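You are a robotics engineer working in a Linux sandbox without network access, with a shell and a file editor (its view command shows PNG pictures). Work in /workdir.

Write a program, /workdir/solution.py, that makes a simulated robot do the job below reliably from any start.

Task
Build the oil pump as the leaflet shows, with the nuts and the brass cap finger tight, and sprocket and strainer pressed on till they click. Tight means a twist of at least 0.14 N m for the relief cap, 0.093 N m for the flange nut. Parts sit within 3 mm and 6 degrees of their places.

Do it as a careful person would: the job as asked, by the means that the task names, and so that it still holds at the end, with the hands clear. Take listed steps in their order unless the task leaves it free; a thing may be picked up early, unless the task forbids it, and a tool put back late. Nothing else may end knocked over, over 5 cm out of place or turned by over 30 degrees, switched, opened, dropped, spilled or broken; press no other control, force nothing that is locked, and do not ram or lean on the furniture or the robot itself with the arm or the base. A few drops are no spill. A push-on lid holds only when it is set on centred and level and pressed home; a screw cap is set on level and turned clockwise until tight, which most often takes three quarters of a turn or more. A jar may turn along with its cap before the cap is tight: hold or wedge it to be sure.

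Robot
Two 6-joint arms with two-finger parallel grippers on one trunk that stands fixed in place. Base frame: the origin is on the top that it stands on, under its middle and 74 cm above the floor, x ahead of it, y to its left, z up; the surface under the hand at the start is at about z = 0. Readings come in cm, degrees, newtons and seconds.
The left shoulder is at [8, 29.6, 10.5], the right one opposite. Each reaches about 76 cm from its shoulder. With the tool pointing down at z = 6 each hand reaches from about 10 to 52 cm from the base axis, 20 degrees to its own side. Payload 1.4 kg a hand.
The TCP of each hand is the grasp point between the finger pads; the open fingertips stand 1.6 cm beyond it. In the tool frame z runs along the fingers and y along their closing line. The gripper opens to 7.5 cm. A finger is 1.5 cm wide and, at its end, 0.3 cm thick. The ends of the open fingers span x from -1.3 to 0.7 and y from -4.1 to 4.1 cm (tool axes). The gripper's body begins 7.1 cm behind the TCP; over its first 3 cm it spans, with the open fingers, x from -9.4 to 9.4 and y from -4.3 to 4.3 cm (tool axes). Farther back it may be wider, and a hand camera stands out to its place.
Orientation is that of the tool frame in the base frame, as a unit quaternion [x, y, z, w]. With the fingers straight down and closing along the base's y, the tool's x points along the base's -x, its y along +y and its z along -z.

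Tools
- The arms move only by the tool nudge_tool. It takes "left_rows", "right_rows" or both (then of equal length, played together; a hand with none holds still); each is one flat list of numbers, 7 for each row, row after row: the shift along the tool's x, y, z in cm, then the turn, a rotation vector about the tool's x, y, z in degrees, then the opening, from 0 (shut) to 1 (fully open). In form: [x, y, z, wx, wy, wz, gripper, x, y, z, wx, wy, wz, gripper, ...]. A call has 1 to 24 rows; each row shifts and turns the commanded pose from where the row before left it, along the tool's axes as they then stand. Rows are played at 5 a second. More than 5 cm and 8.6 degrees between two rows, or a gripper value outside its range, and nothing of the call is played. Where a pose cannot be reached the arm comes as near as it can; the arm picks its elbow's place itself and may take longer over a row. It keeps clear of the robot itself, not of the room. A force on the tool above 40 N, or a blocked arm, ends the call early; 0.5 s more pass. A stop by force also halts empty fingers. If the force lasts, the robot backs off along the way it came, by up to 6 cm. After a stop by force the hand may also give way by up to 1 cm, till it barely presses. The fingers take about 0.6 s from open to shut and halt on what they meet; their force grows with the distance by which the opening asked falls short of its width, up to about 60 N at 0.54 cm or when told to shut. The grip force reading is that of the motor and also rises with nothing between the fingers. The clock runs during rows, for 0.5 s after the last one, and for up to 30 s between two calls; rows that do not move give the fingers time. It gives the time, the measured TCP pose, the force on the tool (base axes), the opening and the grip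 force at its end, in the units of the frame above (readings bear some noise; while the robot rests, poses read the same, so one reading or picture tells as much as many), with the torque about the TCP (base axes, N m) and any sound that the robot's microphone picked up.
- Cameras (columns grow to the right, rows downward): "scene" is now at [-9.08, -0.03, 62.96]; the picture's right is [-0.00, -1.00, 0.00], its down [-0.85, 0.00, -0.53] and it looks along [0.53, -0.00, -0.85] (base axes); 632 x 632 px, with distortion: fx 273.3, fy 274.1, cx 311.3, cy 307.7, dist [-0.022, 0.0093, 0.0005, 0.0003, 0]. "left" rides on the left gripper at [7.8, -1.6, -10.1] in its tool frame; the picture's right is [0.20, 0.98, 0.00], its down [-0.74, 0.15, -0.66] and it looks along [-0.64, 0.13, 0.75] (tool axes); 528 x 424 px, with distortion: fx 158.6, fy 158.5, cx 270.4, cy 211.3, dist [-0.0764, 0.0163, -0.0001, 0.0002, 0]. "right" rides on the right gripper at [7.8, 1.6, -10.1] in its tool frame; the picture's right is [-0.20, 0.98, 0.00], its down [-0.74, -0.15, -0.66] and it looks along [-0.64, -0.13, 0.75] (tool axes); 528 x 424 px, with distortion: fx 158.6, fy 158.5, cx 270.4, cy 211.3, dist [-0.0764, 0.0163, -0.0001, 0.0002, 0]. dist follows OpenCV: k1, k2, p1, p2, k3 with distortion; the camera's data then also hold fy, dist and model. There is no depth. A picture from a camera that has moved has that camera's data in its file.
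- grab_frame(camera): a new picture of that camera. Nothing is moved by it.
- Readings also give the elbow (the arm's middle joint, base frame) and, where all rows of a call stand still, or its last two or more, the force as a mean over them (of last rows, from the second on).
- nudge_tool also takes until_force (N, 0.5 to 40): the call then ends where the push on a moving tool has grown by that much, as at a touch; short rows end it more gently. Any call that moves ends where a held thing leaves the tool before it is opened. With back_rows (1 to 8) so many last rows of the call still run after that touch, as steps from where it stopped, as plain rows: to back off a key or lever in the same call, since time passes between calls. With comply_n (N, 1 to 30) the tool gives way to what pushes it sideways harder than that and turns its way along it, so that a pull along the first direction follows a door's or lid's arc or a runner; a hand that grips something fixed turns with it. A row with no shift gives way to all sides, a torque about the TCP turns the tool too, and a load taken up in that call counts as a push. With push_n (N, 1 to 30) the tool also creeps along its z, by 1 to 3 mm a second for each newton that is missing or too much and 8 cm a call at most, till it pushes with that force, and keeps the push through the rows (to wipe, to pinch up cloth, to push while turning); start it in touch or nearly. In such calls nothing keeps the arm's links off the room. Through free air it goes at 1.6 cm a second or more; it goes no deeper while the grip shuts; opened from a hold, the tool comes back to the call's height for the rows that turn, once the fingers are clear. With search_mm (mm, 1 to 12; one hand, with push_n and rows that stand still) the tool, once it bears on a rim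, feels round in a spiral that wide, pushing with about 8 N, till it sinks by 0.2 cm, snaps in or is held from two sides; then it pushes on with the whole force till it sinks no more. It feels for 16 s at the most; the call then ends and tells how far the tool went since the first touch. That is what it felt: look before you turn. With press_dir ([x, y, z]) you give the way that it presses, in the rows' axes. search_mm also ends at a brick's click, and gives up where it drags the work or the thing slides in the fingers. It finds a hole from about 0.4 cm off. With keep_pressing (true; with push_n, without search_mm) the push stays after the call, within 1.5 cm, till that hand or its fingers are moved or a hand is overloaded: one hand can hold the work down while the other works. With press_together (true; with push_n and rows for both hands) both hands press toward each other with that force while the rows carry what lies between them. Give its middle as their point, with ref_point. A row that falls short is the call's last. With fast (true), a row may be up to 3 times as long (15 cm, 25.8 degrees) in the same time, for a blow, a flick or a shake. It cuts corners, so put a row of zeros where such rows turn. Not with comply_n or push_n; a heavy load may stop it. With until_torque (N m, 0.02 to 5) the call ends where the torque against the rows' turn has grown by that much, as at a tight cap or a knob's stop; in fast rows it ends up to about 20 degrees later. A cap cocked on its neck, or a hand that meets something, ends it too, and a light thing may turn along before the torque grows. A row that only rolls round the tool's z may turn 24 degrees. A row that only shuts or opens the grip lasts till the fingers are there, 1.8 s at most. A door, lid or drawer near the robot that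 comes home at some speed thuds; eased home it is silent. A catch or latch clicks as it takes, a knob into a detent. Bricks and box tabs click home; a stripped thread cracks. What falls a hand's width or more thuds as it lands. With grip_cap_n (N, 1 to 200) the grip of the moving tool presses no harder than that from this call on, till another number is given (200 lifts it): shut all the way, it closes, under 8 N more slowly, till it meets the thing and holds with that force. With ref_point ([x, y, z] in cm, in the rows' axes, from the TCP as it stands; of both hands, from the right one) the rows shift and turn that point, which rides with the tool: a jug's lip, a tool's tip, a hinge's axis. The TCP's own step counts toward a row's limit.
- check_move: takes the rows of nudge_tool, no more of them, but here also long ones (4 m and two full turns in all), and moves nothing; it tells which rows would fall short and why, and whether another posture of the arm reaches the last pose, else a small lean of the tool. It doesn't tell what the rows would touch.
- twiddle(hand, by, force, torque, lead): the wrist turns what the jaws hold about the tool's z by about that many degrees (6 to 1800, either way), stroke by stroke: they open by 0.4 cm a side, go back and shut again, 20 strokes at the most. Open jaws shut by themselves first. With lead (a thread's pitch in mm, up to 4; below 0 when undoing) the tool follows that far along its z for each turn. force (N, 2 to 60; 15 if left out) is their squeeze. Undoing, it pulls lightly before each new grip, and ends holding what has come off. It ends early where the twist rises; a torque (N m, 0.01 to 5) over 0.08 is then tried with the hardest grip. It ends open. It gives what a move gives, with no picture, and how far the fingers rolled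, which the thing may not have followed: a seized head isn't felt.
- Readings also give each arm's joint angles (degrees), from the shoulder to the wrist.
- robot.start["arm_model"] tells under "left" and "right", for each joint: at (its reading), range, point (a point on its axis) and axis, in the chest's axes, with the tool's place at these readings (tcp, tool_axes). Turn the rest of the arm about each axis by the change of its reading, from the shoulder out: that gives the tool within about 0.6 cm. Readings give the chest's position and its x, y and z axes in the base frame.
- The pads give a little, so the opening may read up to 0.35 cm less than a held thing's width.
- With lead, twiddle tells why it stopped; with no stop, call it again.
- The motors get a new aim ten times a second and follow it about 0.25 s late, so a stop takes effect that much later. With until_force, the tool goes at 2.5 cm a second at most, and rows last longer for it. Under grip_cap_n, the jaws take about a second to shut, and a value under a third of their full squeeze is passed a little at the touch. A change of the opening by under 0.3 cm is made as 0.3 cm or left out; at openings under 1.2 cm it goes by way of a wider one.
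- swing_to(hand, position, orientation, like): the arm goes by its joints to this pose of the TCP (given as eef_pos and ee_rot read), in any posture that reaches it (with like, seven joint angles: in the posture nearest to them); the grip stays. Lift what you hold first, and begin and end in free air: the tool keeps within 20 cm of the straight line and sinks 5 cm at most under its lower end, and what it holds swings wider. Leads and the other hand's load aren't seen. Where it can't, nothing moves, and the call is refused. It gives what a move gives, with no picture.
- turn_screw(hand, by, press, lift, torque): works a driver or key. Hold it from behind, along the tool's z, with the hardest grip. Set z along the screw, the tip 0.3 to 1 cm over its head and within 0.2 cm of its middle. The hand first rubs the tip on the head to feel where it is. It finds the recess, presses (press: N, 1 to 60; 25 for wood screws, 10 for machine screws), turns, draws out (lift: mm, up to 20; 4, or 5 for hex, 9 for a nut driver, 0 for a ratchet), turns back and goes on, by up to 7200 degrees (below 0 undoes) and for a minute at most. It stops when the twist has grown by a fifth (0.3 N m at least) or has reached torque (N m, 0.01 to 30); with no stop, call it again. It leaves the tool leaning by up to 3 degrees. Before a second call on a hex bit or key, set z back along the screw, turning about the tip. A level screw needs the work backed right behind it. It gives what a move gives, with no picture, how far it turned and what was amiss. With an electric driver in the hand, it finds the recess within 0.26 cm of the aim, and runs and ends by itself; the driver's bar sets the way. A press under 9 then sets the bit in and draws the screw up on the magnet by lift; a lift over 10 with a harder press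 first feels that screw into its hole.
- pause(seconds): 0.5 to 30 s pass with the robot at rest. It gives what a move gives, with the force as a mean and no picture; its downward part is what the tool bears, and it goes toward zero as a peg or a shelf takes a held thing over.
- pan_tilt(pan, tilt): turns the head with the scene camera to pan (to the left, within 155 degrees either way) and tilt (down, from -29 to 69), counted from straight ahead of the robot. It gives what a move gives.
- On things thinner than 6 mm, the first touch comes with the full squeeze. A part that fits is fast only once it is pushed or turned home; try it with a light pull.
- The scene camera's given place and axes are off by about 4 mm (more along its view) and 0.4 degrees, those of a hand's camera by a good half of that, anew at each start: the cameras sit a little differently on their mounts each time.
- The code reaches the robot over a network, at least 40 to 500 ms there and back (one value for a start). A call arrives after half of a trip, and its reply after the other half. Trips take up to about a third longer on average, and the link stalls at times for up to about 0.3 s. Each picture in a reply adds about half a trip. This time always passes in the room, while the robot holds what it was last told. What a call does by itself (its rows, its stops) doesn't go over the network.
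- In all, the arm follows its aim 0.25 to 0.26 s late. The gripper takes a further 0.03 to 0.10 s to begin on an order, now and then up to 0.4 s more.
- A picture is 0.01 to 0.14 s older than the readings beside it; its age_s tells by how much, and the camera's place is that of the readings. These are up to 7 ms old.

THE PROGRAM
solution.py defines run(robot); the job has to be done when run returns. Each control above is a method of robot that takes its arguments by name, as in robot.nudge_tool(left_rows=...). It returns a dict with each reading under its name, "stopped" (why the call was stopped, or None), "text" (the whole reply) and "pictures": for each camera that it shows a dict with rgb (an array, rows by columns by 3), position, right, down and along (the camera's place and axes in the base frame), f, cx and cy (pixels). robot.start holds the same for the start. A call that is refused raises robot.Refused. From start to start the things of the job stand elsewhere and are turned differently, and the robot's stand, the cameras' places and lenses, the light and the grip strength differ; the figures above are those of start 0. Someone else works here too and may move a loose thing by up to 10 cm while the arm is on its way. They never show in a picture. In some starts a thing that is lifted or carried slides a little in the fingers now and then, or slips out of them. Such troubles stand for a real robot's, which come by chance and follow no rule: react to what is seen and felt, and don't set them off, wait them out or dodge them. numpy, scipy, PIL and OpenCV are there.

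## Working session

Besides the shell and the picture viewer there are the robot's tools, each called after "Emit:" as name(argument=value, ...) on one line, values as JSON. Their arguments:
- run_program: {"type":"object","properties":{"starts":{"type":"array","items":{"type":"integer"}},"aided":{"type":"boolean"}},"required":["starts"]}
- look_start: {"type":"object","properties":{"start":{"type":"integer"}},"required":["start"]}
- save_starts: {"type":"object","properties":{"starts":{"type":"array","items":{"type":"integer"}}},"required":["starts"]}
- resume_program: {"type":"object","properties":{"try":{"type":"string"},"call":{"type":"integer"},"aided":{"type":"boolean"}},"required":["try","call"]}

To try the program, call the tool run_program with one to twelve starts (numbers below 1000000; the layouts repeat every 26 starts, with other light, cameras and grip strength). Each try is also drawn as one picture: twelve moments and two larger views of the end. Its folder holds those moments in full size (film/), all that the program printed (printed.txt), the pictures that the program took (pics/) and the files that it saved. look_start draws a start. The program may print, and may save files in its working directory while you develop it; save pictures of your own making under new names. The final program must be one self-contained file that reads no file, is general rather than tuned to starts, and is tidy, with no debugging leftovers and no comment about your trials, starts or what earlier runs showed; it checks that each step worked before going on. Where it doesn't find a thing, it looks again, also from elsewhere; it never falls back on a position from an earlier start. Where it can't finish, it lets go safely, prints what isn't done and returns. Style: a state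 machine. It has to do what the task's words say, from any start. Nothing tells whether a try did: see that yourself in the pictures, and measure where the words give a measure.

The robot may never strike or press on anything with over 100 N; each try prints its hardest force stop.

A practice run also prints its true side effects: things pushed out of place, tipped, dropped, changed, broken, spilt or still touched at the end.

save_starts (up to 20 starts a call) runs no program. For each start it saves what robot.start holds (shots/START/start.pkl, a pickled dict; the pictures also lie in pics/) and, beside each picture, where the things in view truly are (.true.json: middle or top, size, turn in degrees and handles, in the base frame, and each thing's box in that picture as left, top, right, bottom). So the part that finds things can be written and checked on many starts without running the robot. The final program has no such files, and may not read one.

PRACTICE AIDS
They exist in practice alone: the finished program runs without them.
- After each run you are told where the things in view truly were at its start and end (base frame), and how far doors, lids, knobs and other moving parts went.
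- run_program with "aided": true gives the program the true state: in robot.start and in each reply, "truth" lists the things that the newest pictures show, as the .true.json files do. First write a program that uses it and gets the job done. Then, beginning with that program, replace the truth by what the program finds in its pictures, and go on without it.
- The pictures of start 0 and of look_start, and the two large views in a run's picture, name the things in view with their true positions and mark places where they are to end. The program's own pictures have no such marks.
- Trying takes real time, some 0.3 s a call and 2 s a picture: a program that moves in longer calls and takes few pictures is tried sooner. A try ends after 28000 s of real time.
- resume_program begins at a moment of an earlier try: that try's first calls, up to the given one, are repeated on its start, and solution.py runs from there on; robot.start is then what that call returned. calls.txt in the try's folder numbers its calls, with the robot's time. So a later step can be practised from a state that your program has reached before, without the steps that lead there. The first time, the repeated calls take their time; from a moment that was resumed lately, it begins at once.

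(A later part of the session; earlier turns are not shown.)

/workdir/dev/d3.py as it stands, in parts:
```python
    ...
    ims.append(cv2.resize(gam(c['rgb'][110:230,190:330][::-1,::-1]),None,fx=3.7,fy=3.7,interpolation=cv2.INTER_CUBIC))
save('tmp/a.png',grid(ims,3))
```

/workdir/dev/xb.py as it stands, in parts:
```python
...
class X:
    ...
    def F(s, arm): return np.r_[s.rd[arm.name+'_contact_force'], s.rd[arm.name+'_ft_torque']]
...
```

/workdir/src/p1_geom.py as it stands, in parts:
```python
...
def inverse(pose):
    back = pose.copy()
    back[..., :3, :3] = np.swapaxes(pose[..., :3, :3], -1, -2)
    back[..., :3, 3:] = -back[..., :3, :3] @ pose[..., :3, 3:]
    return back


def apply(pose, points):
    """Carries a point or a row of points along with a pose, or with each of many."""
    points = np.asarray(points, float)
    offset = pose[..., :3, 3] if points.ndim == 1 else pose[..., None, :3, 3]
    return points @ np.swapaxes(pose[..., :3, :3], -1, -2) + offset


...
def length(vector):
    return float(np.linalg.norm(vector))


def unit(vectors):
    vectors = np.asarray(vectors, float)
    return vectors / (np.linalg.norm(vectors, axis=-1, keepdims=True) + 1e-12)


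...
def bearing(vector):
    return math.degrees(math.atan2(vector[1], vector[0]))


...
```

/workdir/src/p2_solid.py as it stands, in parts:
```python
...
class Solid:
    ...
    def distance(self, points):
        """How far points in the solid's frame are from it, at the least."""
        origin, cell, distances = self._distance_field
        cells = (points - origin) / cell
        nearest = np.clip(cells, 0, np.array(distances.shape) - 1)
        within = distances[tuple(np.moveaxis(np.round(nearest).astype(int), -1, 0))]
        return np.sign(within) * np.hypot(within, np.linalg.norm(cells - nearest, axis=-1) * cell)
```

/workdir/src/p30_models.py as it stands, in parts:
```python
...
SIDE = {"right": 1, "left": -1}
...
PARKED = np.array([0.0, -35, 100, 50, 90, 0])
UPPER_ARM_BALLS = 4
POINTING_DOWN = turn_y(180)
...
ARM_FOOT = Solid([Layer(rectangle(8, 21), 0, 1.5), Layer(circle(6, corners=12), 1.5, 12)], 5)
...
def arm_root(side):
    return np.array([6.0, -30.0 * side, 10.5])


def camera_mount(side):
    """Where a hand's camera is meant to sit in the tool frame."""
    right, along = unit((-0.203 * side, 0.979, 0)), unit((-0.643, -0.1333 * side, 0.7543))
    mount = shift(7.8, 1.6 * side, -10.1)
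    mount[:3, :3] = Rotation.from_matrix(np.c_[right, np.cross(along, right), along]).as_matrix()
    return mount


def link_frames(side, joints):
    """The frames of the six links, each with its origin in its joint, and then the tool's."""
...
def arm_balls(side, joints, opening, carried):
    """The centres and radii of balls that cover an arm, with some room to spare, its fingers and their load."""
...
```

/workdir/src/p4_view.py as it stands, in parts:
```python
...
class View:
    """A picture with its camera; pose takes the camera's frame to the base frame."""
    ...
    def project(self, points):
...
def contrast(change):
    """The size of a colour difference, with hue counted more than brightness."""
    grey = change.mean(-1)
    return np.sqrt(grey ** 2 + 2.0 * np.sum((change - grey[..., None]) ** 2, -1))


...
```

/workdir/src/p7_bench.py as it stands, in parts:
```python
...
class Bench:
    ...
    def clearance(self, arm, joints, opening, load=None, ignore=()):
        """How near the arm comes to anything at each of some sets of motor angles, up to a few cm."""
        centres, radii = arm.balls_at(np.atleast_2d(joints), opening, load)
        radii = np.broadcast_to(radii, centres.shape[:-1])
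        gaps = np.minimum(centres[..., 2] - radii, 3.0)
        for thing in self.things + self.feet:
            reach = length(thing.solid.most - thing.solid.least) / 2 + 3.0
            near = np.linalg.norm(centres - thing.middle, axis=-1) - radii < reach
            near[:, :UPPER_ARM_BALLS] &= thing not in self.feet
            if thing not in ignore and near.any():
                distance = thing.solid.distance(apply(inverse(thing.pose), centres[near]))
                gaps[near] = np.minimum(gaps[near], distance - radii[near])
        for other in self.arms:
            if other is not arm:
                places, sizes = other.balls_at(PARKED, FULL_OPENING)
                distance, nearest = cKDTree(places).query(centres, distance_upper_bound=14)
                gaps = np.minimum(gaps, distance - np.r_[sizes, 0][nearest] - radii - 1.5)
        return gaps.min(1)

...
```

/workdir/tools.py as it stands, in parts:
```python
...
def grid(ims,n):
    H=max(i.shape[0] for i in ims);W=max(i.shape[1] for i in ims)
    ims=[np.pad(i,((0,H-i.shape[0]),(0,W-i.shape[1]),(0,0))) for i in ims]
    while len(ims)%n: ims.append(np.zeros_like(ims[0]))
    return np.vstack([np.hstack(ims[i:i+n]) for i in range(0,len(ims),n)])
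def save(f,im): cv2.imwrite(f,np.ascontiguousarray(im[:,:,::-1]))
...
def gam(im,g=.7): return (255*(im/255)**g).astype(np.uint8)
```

```bash
cd /workdir && for d in runs/018_start*; do echo == $d; grep -e DROP -e 'no ' -e stopped $d/trace.txt | cut -c1-140 | sed 's/, / /g'; done
```

```text
== runs/018_start10
DROP relief cap [22.3 -22.6 1.5] ([24.2 -20.8 1.4] -26.0 90) 2.62
DROP relief piston [48.4 -41.9 2.1] ([50.6 -40.2 0.7] -50.0 90) 3.11
DROP pump cover [27.1 12.7 1.1] ([27.7 13.3 1.1] -176.0 0) 0.85
== runs/018_start26
DROP relief spring [55.5 1.4 1.3] ([54.1 2.6 0.6] 53.0 90) 1.97
DROP relief piston [69.6 -10.8 2.1] ([72.4 -9.1 0.7] -59.0 90) 3.56
DROP flange nut [58.2 -31.9 0.6] ([57.6 -32.7 0.6] -24.0 0) 1.0
DROP relief cap [39.0 -36.0 1.5] ([29.8 -33.2 1.4] 59.0 90) 9.62
== runs/018_start29
DROP long shaft gear [49.3 2.9 3.7] ([49.3 2.9 3.7] -45.0 0) 0.0
DROP relief piston [17.2 7.4 2.1] ([17.2 7.4 2.1] -85.0 0) 0.0
DROP relief spring [43.9 1.8 1.3] None None
DROP short shaft gear [27.2 40.6 2.4] ([27.2 40.6 2.4] -40.0 0) 0.0
== runs/018_start30
DROP relief spring [29.0 9.2 1.3] ([27.1 12.4 0.6] 33.0 90) 3.79
DROP pump cover [32.2 61.7 1.1] ([32.9 61.7 1.1] -41.0 0) 0.7
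DROP relief piston [32.4 1.5 2.1] ([27.9 -0.9 0.7] 118.0 90) 5.29
DROP relief cap [17.8 9.5 1.5] ([16.5 11.7 1.4] 30.0 90) 2.56
== runs/018_start35
DROP flange nut [38.7 9.7 0.6] ([38.2 9.9 0.6] -137.0 0) 0.54
DROP short shaft gear [25.7 4.1 2.4] ([23.1 6.1 1.8] 67.0 90) 3.33
DROP pump cover [51.6 10.8 1.1] ([52.0 10.3 1.1] 3.0 0) 0.64
DROP relief piston [50.8 -37.9 2.1] ([47.9 -37.6 0.7] -98.0 90) 3.23
== runs/018_start39
DROP flange nut [17.9 29.1 0.6] ([17.9 29.1 0.6] 14.0 0) 0.0
DROP drive sprocket [21.9 69.6 0.7] ([21.9 69.6 0.7] -104.0 0) 0.0
DROP relief piston [4.7 16.4 2.1] ([4.7 16.4 2.1] 151.0 0) 0.0
DROP pump cover [10.9 49.8 1.1] ([10.5 49.5 1.1] 41.0 0) 0.5
== runs/018_start44
DROP relief cap [49.9 12.4 1.5] ([49.1 11.0 1.5] -155.0 0) 1.61
DROP flange nut [24.5 7.2 0.6] ([21.1 12.8 0.6] -111.0 0) 6.55
== runs/018_start47
DROP flange nut [49.2 16.6 0.6] ([49.2 16.6 0.6] -105.0 0) 0.0
DROP relief cap [22.1 1.7 1.5] ([16.9 1.5 1.4] -22.0 90) 5.2
DROP drive sprocket [18.9 73.9 0.7] ([18.6 72.6 0.7] -173.0 0) 1.33
DROP relief spring [49.4 35.3 1.3] ([49.4 35.3 1.3] 179.0 0) 0.0
== runs/018_start50
DROP long shaft gear [11.5 16.6 3.7] ([4.3 13.2 1.8] -31.0 90) 8.19
DROP drive sprocket [29.8 -13.8 0.7] ([29.8 -13.8 0.7] 116.0 0) 0.0
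DROP relief cap [53.6 -23.1 1.5] ([47.6 -26.8 1.4] -22.0 90) 7.05
DROP short shaft gear [42.2 0.4 2.4] ([37.0 -0.9 2.1] 178.0 133) 5.37
== runs/018_start51
the left arm was stopped: stopped in row 3 (left hand): the held thing left the tool; the commanded pose is now the measured one
the right arm has no free way
DROP long shaft gear [45.0 26.0 3.7] ([35.8 25.1 1.6] -79.0 109) 9.48
DROP relief spring [24.6 -8.6 1.3] ([23.1 -9.5 0.6] -69.0 90) 1.88
```

```bash
cd /workdir && for s in 29 39 47; do echo == $s; grep -v -e '^\[\]' -e miss -e False runs/018_start$s/trace.txt | cut -c1-130 | sed 's/, / /g' | head -24; done; python3 - <<'E'
from lib import *
for d in sorted(glob.glob('runs/018_start*')):
    B,l,o=pickle.load(open(d+'/insp.pkl','rb'));print(d[-2:],B[:2,3].round(2),round(bearing(B[:3,0]),1),len(o),end=' | ')
E
```

```text
== 29
   look True [0.63 -0.25 0.07 0.05 -0.2 -0.14]
   look True [0.06 -0.03 0.01 -0.11 0.04 -0.17]
   look True [-0.05 -0.02 -0.06 -0.12 0.33 -0.07]
right [-0.06 0.07 -0.16 0.1 0.01 0.22 0.63 -0.27 -0.32 -0.06 -0.85 0.01 0.01 0.03 -0.11 0.0 0.09]
   look True [0.83 0.26 -0.28 0.78 2.0 0.83]
   look True [0.03 0.02 -0.01 0.25 0.22 0.26]
   look True [0.05 0.08 -0.02 0.09 0.03 -0.02]
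left [-0.34 0.22 0.11 1.78 -0.6 0.86 1.43 -0.22 -0.31 0.09 -0.85 -0.03 0.04 0.02 -0.05 0.0 0.0]
   look True [0.11 0.11 0.05 -0.0 0.01 0.09]
   look True [0.11 -0.03 -0.02 -0.17 -0.02 0.07]
   see long shaft gear 0.59 [0.57 -0.01 -0.02 -0.0 0.0 -0.73]
   see long shaft gear 0.46 [0.04 -0.12 -0.09 -0.02 0.03 -0.04]
   grip 0.0 1.4 17.3 [6.26 0.0 -0.34]
DROP long shaft gear [49.3 2.9 3.7] ([49.3 2.9 3.7] -45.0 0) 0.0
   see relief piston 0.66 [0.66 -0.28 0.0 -0.0 -0.0 0.0]
   see relief piston 0.58 [0.05 -0.03 -0.08 0.02 0.05 -0.0]
   grip 0.0 0.6 31.6 [2.4 0.0 0.2]
DROP relief piston [17.2 7.4 2.1] ([17.2 7.4 2.1] -85.0 0) 0.0
   see relief spring 0.0 [0.0 0.0 0.0 0.0 0.0 0.0]
   see relief spring 0.0 [0.0 0.0 0.0 0.0 0.0 0.0]
   grip 0.0 1.2 0.0 [11.23 0.0 -1.35]
DROP relief spring [43.9 1.8 1.3] None None
   see short shaft gear 0.66 [0.48 -0.01 -0.01 0.0 -0.0 -0.59]
   see short shaft gear 0.57 [0.13 0.02 -0.02 0.07 -0.02 0.44]
== 39
right [0.0 0.0 0.0 0.0 0.0 0.0 0.0 0.0 -0.35 0.0 -0.8 0.0 0.0 0.0 0.0 0.0 0.0]
   look True [-0.96 -0.23 -0.13 0.32 1.79 0.02]
   look True [-0.03 0.0 -0.04 -0.33 0.17 0.15]
   look True [-0.04 0.13 -0.07 0.31 -0.12 0.2]
left [0.39 0.19 -0.0 1.29 0.91 0.28 -0.49 -0.02 -0.33 0.11 -0.66 -0.04 0.06 0.05 -0.06 -0.17 -0.11]
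   look True [-0.11 -0.19 0.03 -0.18 0.08 -0.07]
   look True [-0.01 0.04 0.02 0.01 0.19 -0.01]
   look True [-0.07 0.06 -0.03 0.13 0.19 0.14]
   look True [-0.09 0.16 -0.01 0.23 -0.08 0.21]
   look True [-0.0 -0.02 0.02 -0.02 -0.01 -0.16]
   look True [-0.01 0.08 0.02 0.16 -0.05 0.29]
   look True [0.03 -0.02 0.02 -0.0 -0.13 -0.13]
   see flange nut 0.74 [-0.91 -0.0 -0.0 0.0 -0.0 0.16]
   see flange nut 0.73 [0.01 0.0 0.03 0.03 0.0 -0.05]
   grip 0.0 1.29 29.2 [1.93 0.0 -0.2]
DROP flange nut [17.9 29.1 0.6] ([17.9 29.1 0.6] 14.0 0) 0.0
   look True [-0.01 0.0 -0.01 0.08 0.01 0.04]
   see drive sprocket 0.58 [-1.02 0.17 0.02 0.0 -0.0 0.02]
   see drive sprocket 0.6 [-0.03 -0.06 0.13 0.08 -0.05 0.14]
   grip 0.0 2.2 2.4 [2.22 0.0 -0.05]
DROP drive sprocket [21.9 69.6 0.7] ([21.9 69.6 0.7] -104.0 0) 0.0
   see relief piston 0.0 [0.0 0.0 0.0 0.0 0.0 0.0]
   see relief piston 0.0 [0.0 0.0 0.0 0.0 0.0 0.0]
   grip 0.0 0.6 41.6 [27.88 0.0 -8.42]
== 47
   look True [0.63 -0.26 -0.56 -1.22 1.93 2.48]
right [-0.13 0.06 0.11 2.12 -2.61 -0.94 1.49 0.15 -0.31 0.01 -0.76 -0.0 -0.0 -0.0 -0.05 0.04 -0.0]
   look True [0.11 1.0 -0.01 -0.27 1.09 -0.41]
   look True [-0.07 0.05 -0.0 -0.06 0.1 0.09]
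   look True [0.06 0.1 -0.08 0.22 -0.25 0.17]
left [-0.26 0.09 -0.13 1.05 -0.29 -0.46 0.49 1.1 -0.33 0.06 -0.75 -0.03 0.02 0.06 -0.01 -0.13 -0.09]
   look True [0.01 -0.25 -0.09 -0.46 0.34 0.0]
   look True [0.01 -0.19 0.03 -0.13 -0.15 -0.15]
   look True [-0.01 0.06 0.01 0.17 0.07 -0.02]
   look True [0.01 -0.02 0.0 0.01 -0.04 -0.08]
   see flange nut 0.56 [0.27 0.91 -0.0 -0.0 0.0 -0.01]
   see flange nut 0.46 [0.05 0.08 -0.03 0.0 -0.0 0.12]
   grip 0.0 1.29 0.0 [1.05 0.0 0.91]
DROP flange nut [49.2 16.6 0.6] ([49.2 16.6 0.6] -105.0 0) 0.0
   look True [0.01 -0.04 0.0 -0.07 -0.06 -0.06]
   see relief cap 0.72 [0.59 0.95 -0.02 0.0 -0.0 -2.18]
   see relief cap 0.74 [-0.01 0.1 -0.13 -0.0 -0.1 0.88]
   grip 2.56 2.6 39.6 [-0.18 0.0 -0.09]
DROP relief cap [22.1 1.7 1.5] ([16.9 1.5 1.4] -22.0 90) 5.2
   see drive sprocket 0.5 [0.11 1.3 0.01 0.0 0.0 -0.54]
   see drive sprocket 0.43 [-0.1 -0.05 0.08 0.05 0.0 0.27]
   grip 2.08 2.2 38.2 [0.33 0.0 -0.04]
DROP drive sprocket [18.9 73.9 0.7] ([18.6 72.6 0.7] -173.0 0) 1.33
   see relief spring 0.74 [0.39 1.4 -0.0 0.0 -0.0 0.0]
10 [38.82 -5.22] -90.0 11 | 26 [37.43 -4.93] -45.2 14 | 29 [34.81 -0.27] -90.1 12 | 30 [39.1  35.07] -90.1 15 | 35 [38.99 -4.83] -89.9 14 | 39 [28.07 40.01] -90.2 14 | 44 [38.35 40.85] -90.2 11 | 47 [34.23 36.16] -90.0 14 | 50 [ 45.24 -10.84] -45.0 14 | 51 [38.65  4.29] -134.8 12 | 
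```

```bash
cd /workdir && cat > dev/odd.py <<'E'
import pickle,sys,glob,re
for d in sorted(glob.glob(f'/workdir/runs/{sys.argv[1]}*')):
    L=pickle.load(open(d+'/log.pkl','rb'));n=0
    for i,(name,kw,o,P) in enumerate(L):
        if name!='nudge_tool': continue
        e=[l for l in o['text'].split('\n') if not l.startswith(('t:','left_','right_','chest','head','left joints','right joints'))]
        if e and n<int(sys.argv[2]):
            n+=1;h='left' if 'left_rows' in kw else 'right'
            print(d[-8:],i,h,len(kw[h+'_rows'])//7,o[h+'_joint angles'],o['stopped'] is not None,' | '.join(e)[:330])
E
python3 dev/odd.py 018 1
```

```text
_start26 32 left 14 [25.7, -43.0, 0.0, 130.6, 77.4, 86.2, -13.4] False left hand out of reach, approached as far as the arm can: row 13 (row 13: the arm would meet the robot's body; short by 0.8 cm and 0.0 degrees)
_start29 34 left 13 [27.8, -42.9, 0.0, 130.8, 73.9, 88.3, -6.7] False left hand out of reach, approached as far as the arm can: row 10 (row 10: the arm would meet the robot's body; short by 1.1 cm and 5.0 degrees)
_start39 33 left 4 [-74.0, -41.0, 0.0, 131.7, 67.6, 87.6, -5.9] False left hand out of reach, approached as far as the arm can: row 3 (row 3: the arm would meet the robot's body; short by 1.9 cm and 3.0 degrees)
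_start44 33 left 6 [-2.9, -41.2, 0.0, 132.0, 68.8, 91.1, -2.0] False left hand out of reach, approached as far as the arm can: row 5 (row 5: the arm would meet the robot's body; short by 1.5 cm and 5.0 degrees)
_start47 38 left 12 [13.1, -42.0, 0.0, 130.2, 76.0, 89.0, -3.3] False left hand out of reach, approached as far as the arm can: row 11 (row 11: the arm would meet the robot's body; short by 1.6 cm and 1.0 degrees)
_start51 61 left 3 [-3.3, 44.4, 0.0, 58.4, 59.6, 92.7, 1.7] True stopped in row 3 (left hand): the held thing left the tool; the commanded pose is now the measured one
```

```bash
cd /workdir && cat > dev/selfc.py <<'E'
import sys; sys.path.insert(0,'/workdir')
from lib import *
def gaps(side,q):
    c,r=arm_balls(side,q,7.5,np.zeros((0,4)));F=link_frames(side,q)
    cam=apply(F[6],camera_mount(side)[:3,3]);loc=apply(inverse(F[0]),cam);up=apply(inverse(F[1]),cam)
    return loc.round(1),up.round(1),(ARM_FOOT.distance(c[13:]-arm_root(side)*(1,1,0))-r[13:]).min().round(1)
ok=[]
for d in sorted(glob.glob('runs/01[5-8]*')):
    L=pickle.load(open(d+'/log.pkl','rb'))
    for i,(name,kw,o,P) in enumerate(L):
        if name!='nudge_tool': continue
        h='left' if 'left_rows' in kw else 'right';q=np.delete(o[h+'_joint angles'],2)
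        if "robot's" in o['text'] or 'other arm' in o['text']: print(h,q,*gaps(SIDE[h],q))
        else: ok.append((length(gaps(SIDE[h],q)[0]),h,q))
for l,h,q in sorted(ok,key=lambda e:e[0])[:40:5]: print('ok',round(l,1),h,q,*gaps(SIDE[h],q))
E
python3 dev/selfc.py; python3 dev/odd.py 018 9 | grep -o '(row.*;' | sed 's/row [0-9]*//' | sort | uniq -c
```

```text
left [ 25.7 -43.  130.6  77.4  86.2 -13.4] [0.  0.8 9.6] [5.1 0.8 8.4] 3.7
left [ 27.8 -42.9 130.8  73.9  88.3  -6.7] [ 0.9 -0.4  9.2] [ 5.5 -0.4  7.4] 4.5
right [ 80.7 -47.3 131.3  72.2  87.1  -5.8] [0.7 0.7 8.7] [5.5 0.7 6.9] 4.1
left [-74.  -41.  131.7  67.6  87.6  -5.9] [ 3.  -0.6  8.2] [ 6.1 -0.6  5.5] 3.5
left [ 56.5 -43.5 132.1  70.3  82.3 -15.9] [1.9 0.9 8.2] [5.6 0.9 6. ] 3.6
left [ -2.9 -41.2 132.   68.8  91.1  -2. ] [ 2.6 -1.   8.2] [ 5.8 -1.   5.8] 3.6
left [ 13.1 -42.  130.2  76.   89.   -3.3] [ 0.6 -1.   9.7] [ 5.4 -1.   8.1] 4.0
ok 9.1 right [107.  -38.1 131.3  65.6  85.6  -4.3] [4.1 1.2 8. ] [6.6 1.2 5.1] 3.4
ok 9.3 left [ 75.1 -25.6 139.1  59.1  87.5 -34.9] [6.4 5.4 4.1] [5.8 5.4 1.8] 0.9
ok 9.5 right [ 30.  -18.8 143.5  43.8  93.6  13.8] [ 8.6  4.  -0.2] [ 6.2  4.  -2.3] 0.9
ok 9.6 right [ 32.4 -24.2 138.1  54.3  94.4  16. ] [7.9 4.4 3.3] [6.7 4.4 0.6] 0.9
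ok 9.8 left [-46.4 -33.6 130.   63.8  84.4  -5.1] [ 5.5 -1.1  8. ] [ 7.4 -1.1  4.7] 3.4
ok 10.0 left [ 74.7 -25.9 135.9  63.4  87.2 -35.1] [6.3 5.4 5.6] [6.4 5.4 3.2] 2.0
ok 10.7 right [  7.  -25.1 145.7  49.7  98.6  32.8] [8.2 6.9 0.2] [ 5.7  6.9 -2.5] 2.4
ok 10.9 right [  6.5 -23.6 147.5  46.4  98.6  32.6] [ 8.4  6.9 -0.9] [ 5.5  6.9 -3.4] 2.6
      1 (: joint 4 at its end (1 is at the shoulder);
      7 (: the arm would meet the robot's body;
```

```bash
cd /workdir && python3 - <<'E'
s=open('src/p7_bench.py').read()
s=s.replace('''        for thing in self.things + self.feet:''','''        upper_arm = unit(centres[:, 1:2] - centres[:, :1])
        from_upper_arm = np.linalg.norm(np.cross(centres - centres[:, :1], upper_arm), axis=-1) - radii - 4.5
        gaps[:, LINK_BALLS:] = np.minimum(gaps, from_upper_arm)[:, LINK_BALLS:]
        for thing in self.things + self.feet:''')
open('src/p7_bench.py','w').write(s)
s=open('src/p30_models.py').read()
s=s.replace("UPPER_ARM_BALLS = 4","UPPER_ARM_BALLS, LINK_BALLS = 4, 13")
open('src/p30_models.py','w').write(s)
E
cat >> lib.py <<'E'
def mkview(t):
    rgb,pose,us,f,c,l=t
    v=View(dict(rgb=rgb,f=f[0],fy=f[1],cx=c[0]+.5,cy=c[1]+.5,dist=l,position=pose[:3,3],right=pose[:3,0],down=pose[:3,1],along=pose[:3,2]));v.usable=us.copy();return v
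def insp(d):
    B,l,o=pickle.load(open(d+'/insp.pkl','rb'));return B,l,[(mkview(v),a,p,t) for v,a,p,t in o]
E
cat > dev/d4.py <<'E'
import sys; sys.path.insert(0,'/workdir')
from lib import *
def fg(v):
    soft=cv2.GaussianBlur(np.log(v.image+25),(0,0),.7)
    g=np.hypot(*(contrast(cv2.Scharr(soft,-1,*o,scale=1/32)) for o in ((1,0),(0,1))))
    c=cv2.GaussianBlur(v.colours,(0,0),1)
    base=np.median(g[v.usable>0])
    e=cv2.erode(cv2.dilate((g>.022+2*base).astype(np.uint8),np.ones((5,5))),np.ones((7,7)))>0
    return e|(np.abs(c[...,0])>.065)|(np.abs(c[...,1])>.3)|(c[...,2]<-1.1),base
ims=[]
for d in sorted(glob.glob('runs/018_start*')):
    B,l,O=insp(d)
    for v,a,p,tr in O:
        m,base=fg(v)
        for t in tr:
            c=np.array(t['centre'])
            if t['name'] in ('relief piston','long shaft gear') and length(c-v.eye)<29:
                u=np.round(v.project(c)).astype(int)
                if u.min()<30 or u[0]>495 or not v.usable[u[1],u[0]]: continue
                sl=np.s_[u[1]-30:u[1]+30,u[0]-30:u[0]+30]
                im=cv2.resize(gam(v.rgb[sl]),None,fx=3,fy=3,interpolation=cv2.INTER_CUBIC);mm=cv2.resize(m[sl].astype(np.uint8),None,fx=3,fy=3,interpolation=0)
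                im[(mm>0)&(cv2.erode(mm,np.ones((3,3)))==0)]=(255,0,0);im=im[::-1,::-1].copy();cv2.putText(im,f'{d[-2:]} {base:.3f}',(2,12),0,.4,(255,255,0));ims.append(im)
save('tmp/a.png',grid(ims[:32],8))
E
python3 dev/d4.py
```

```text
(no output)
```

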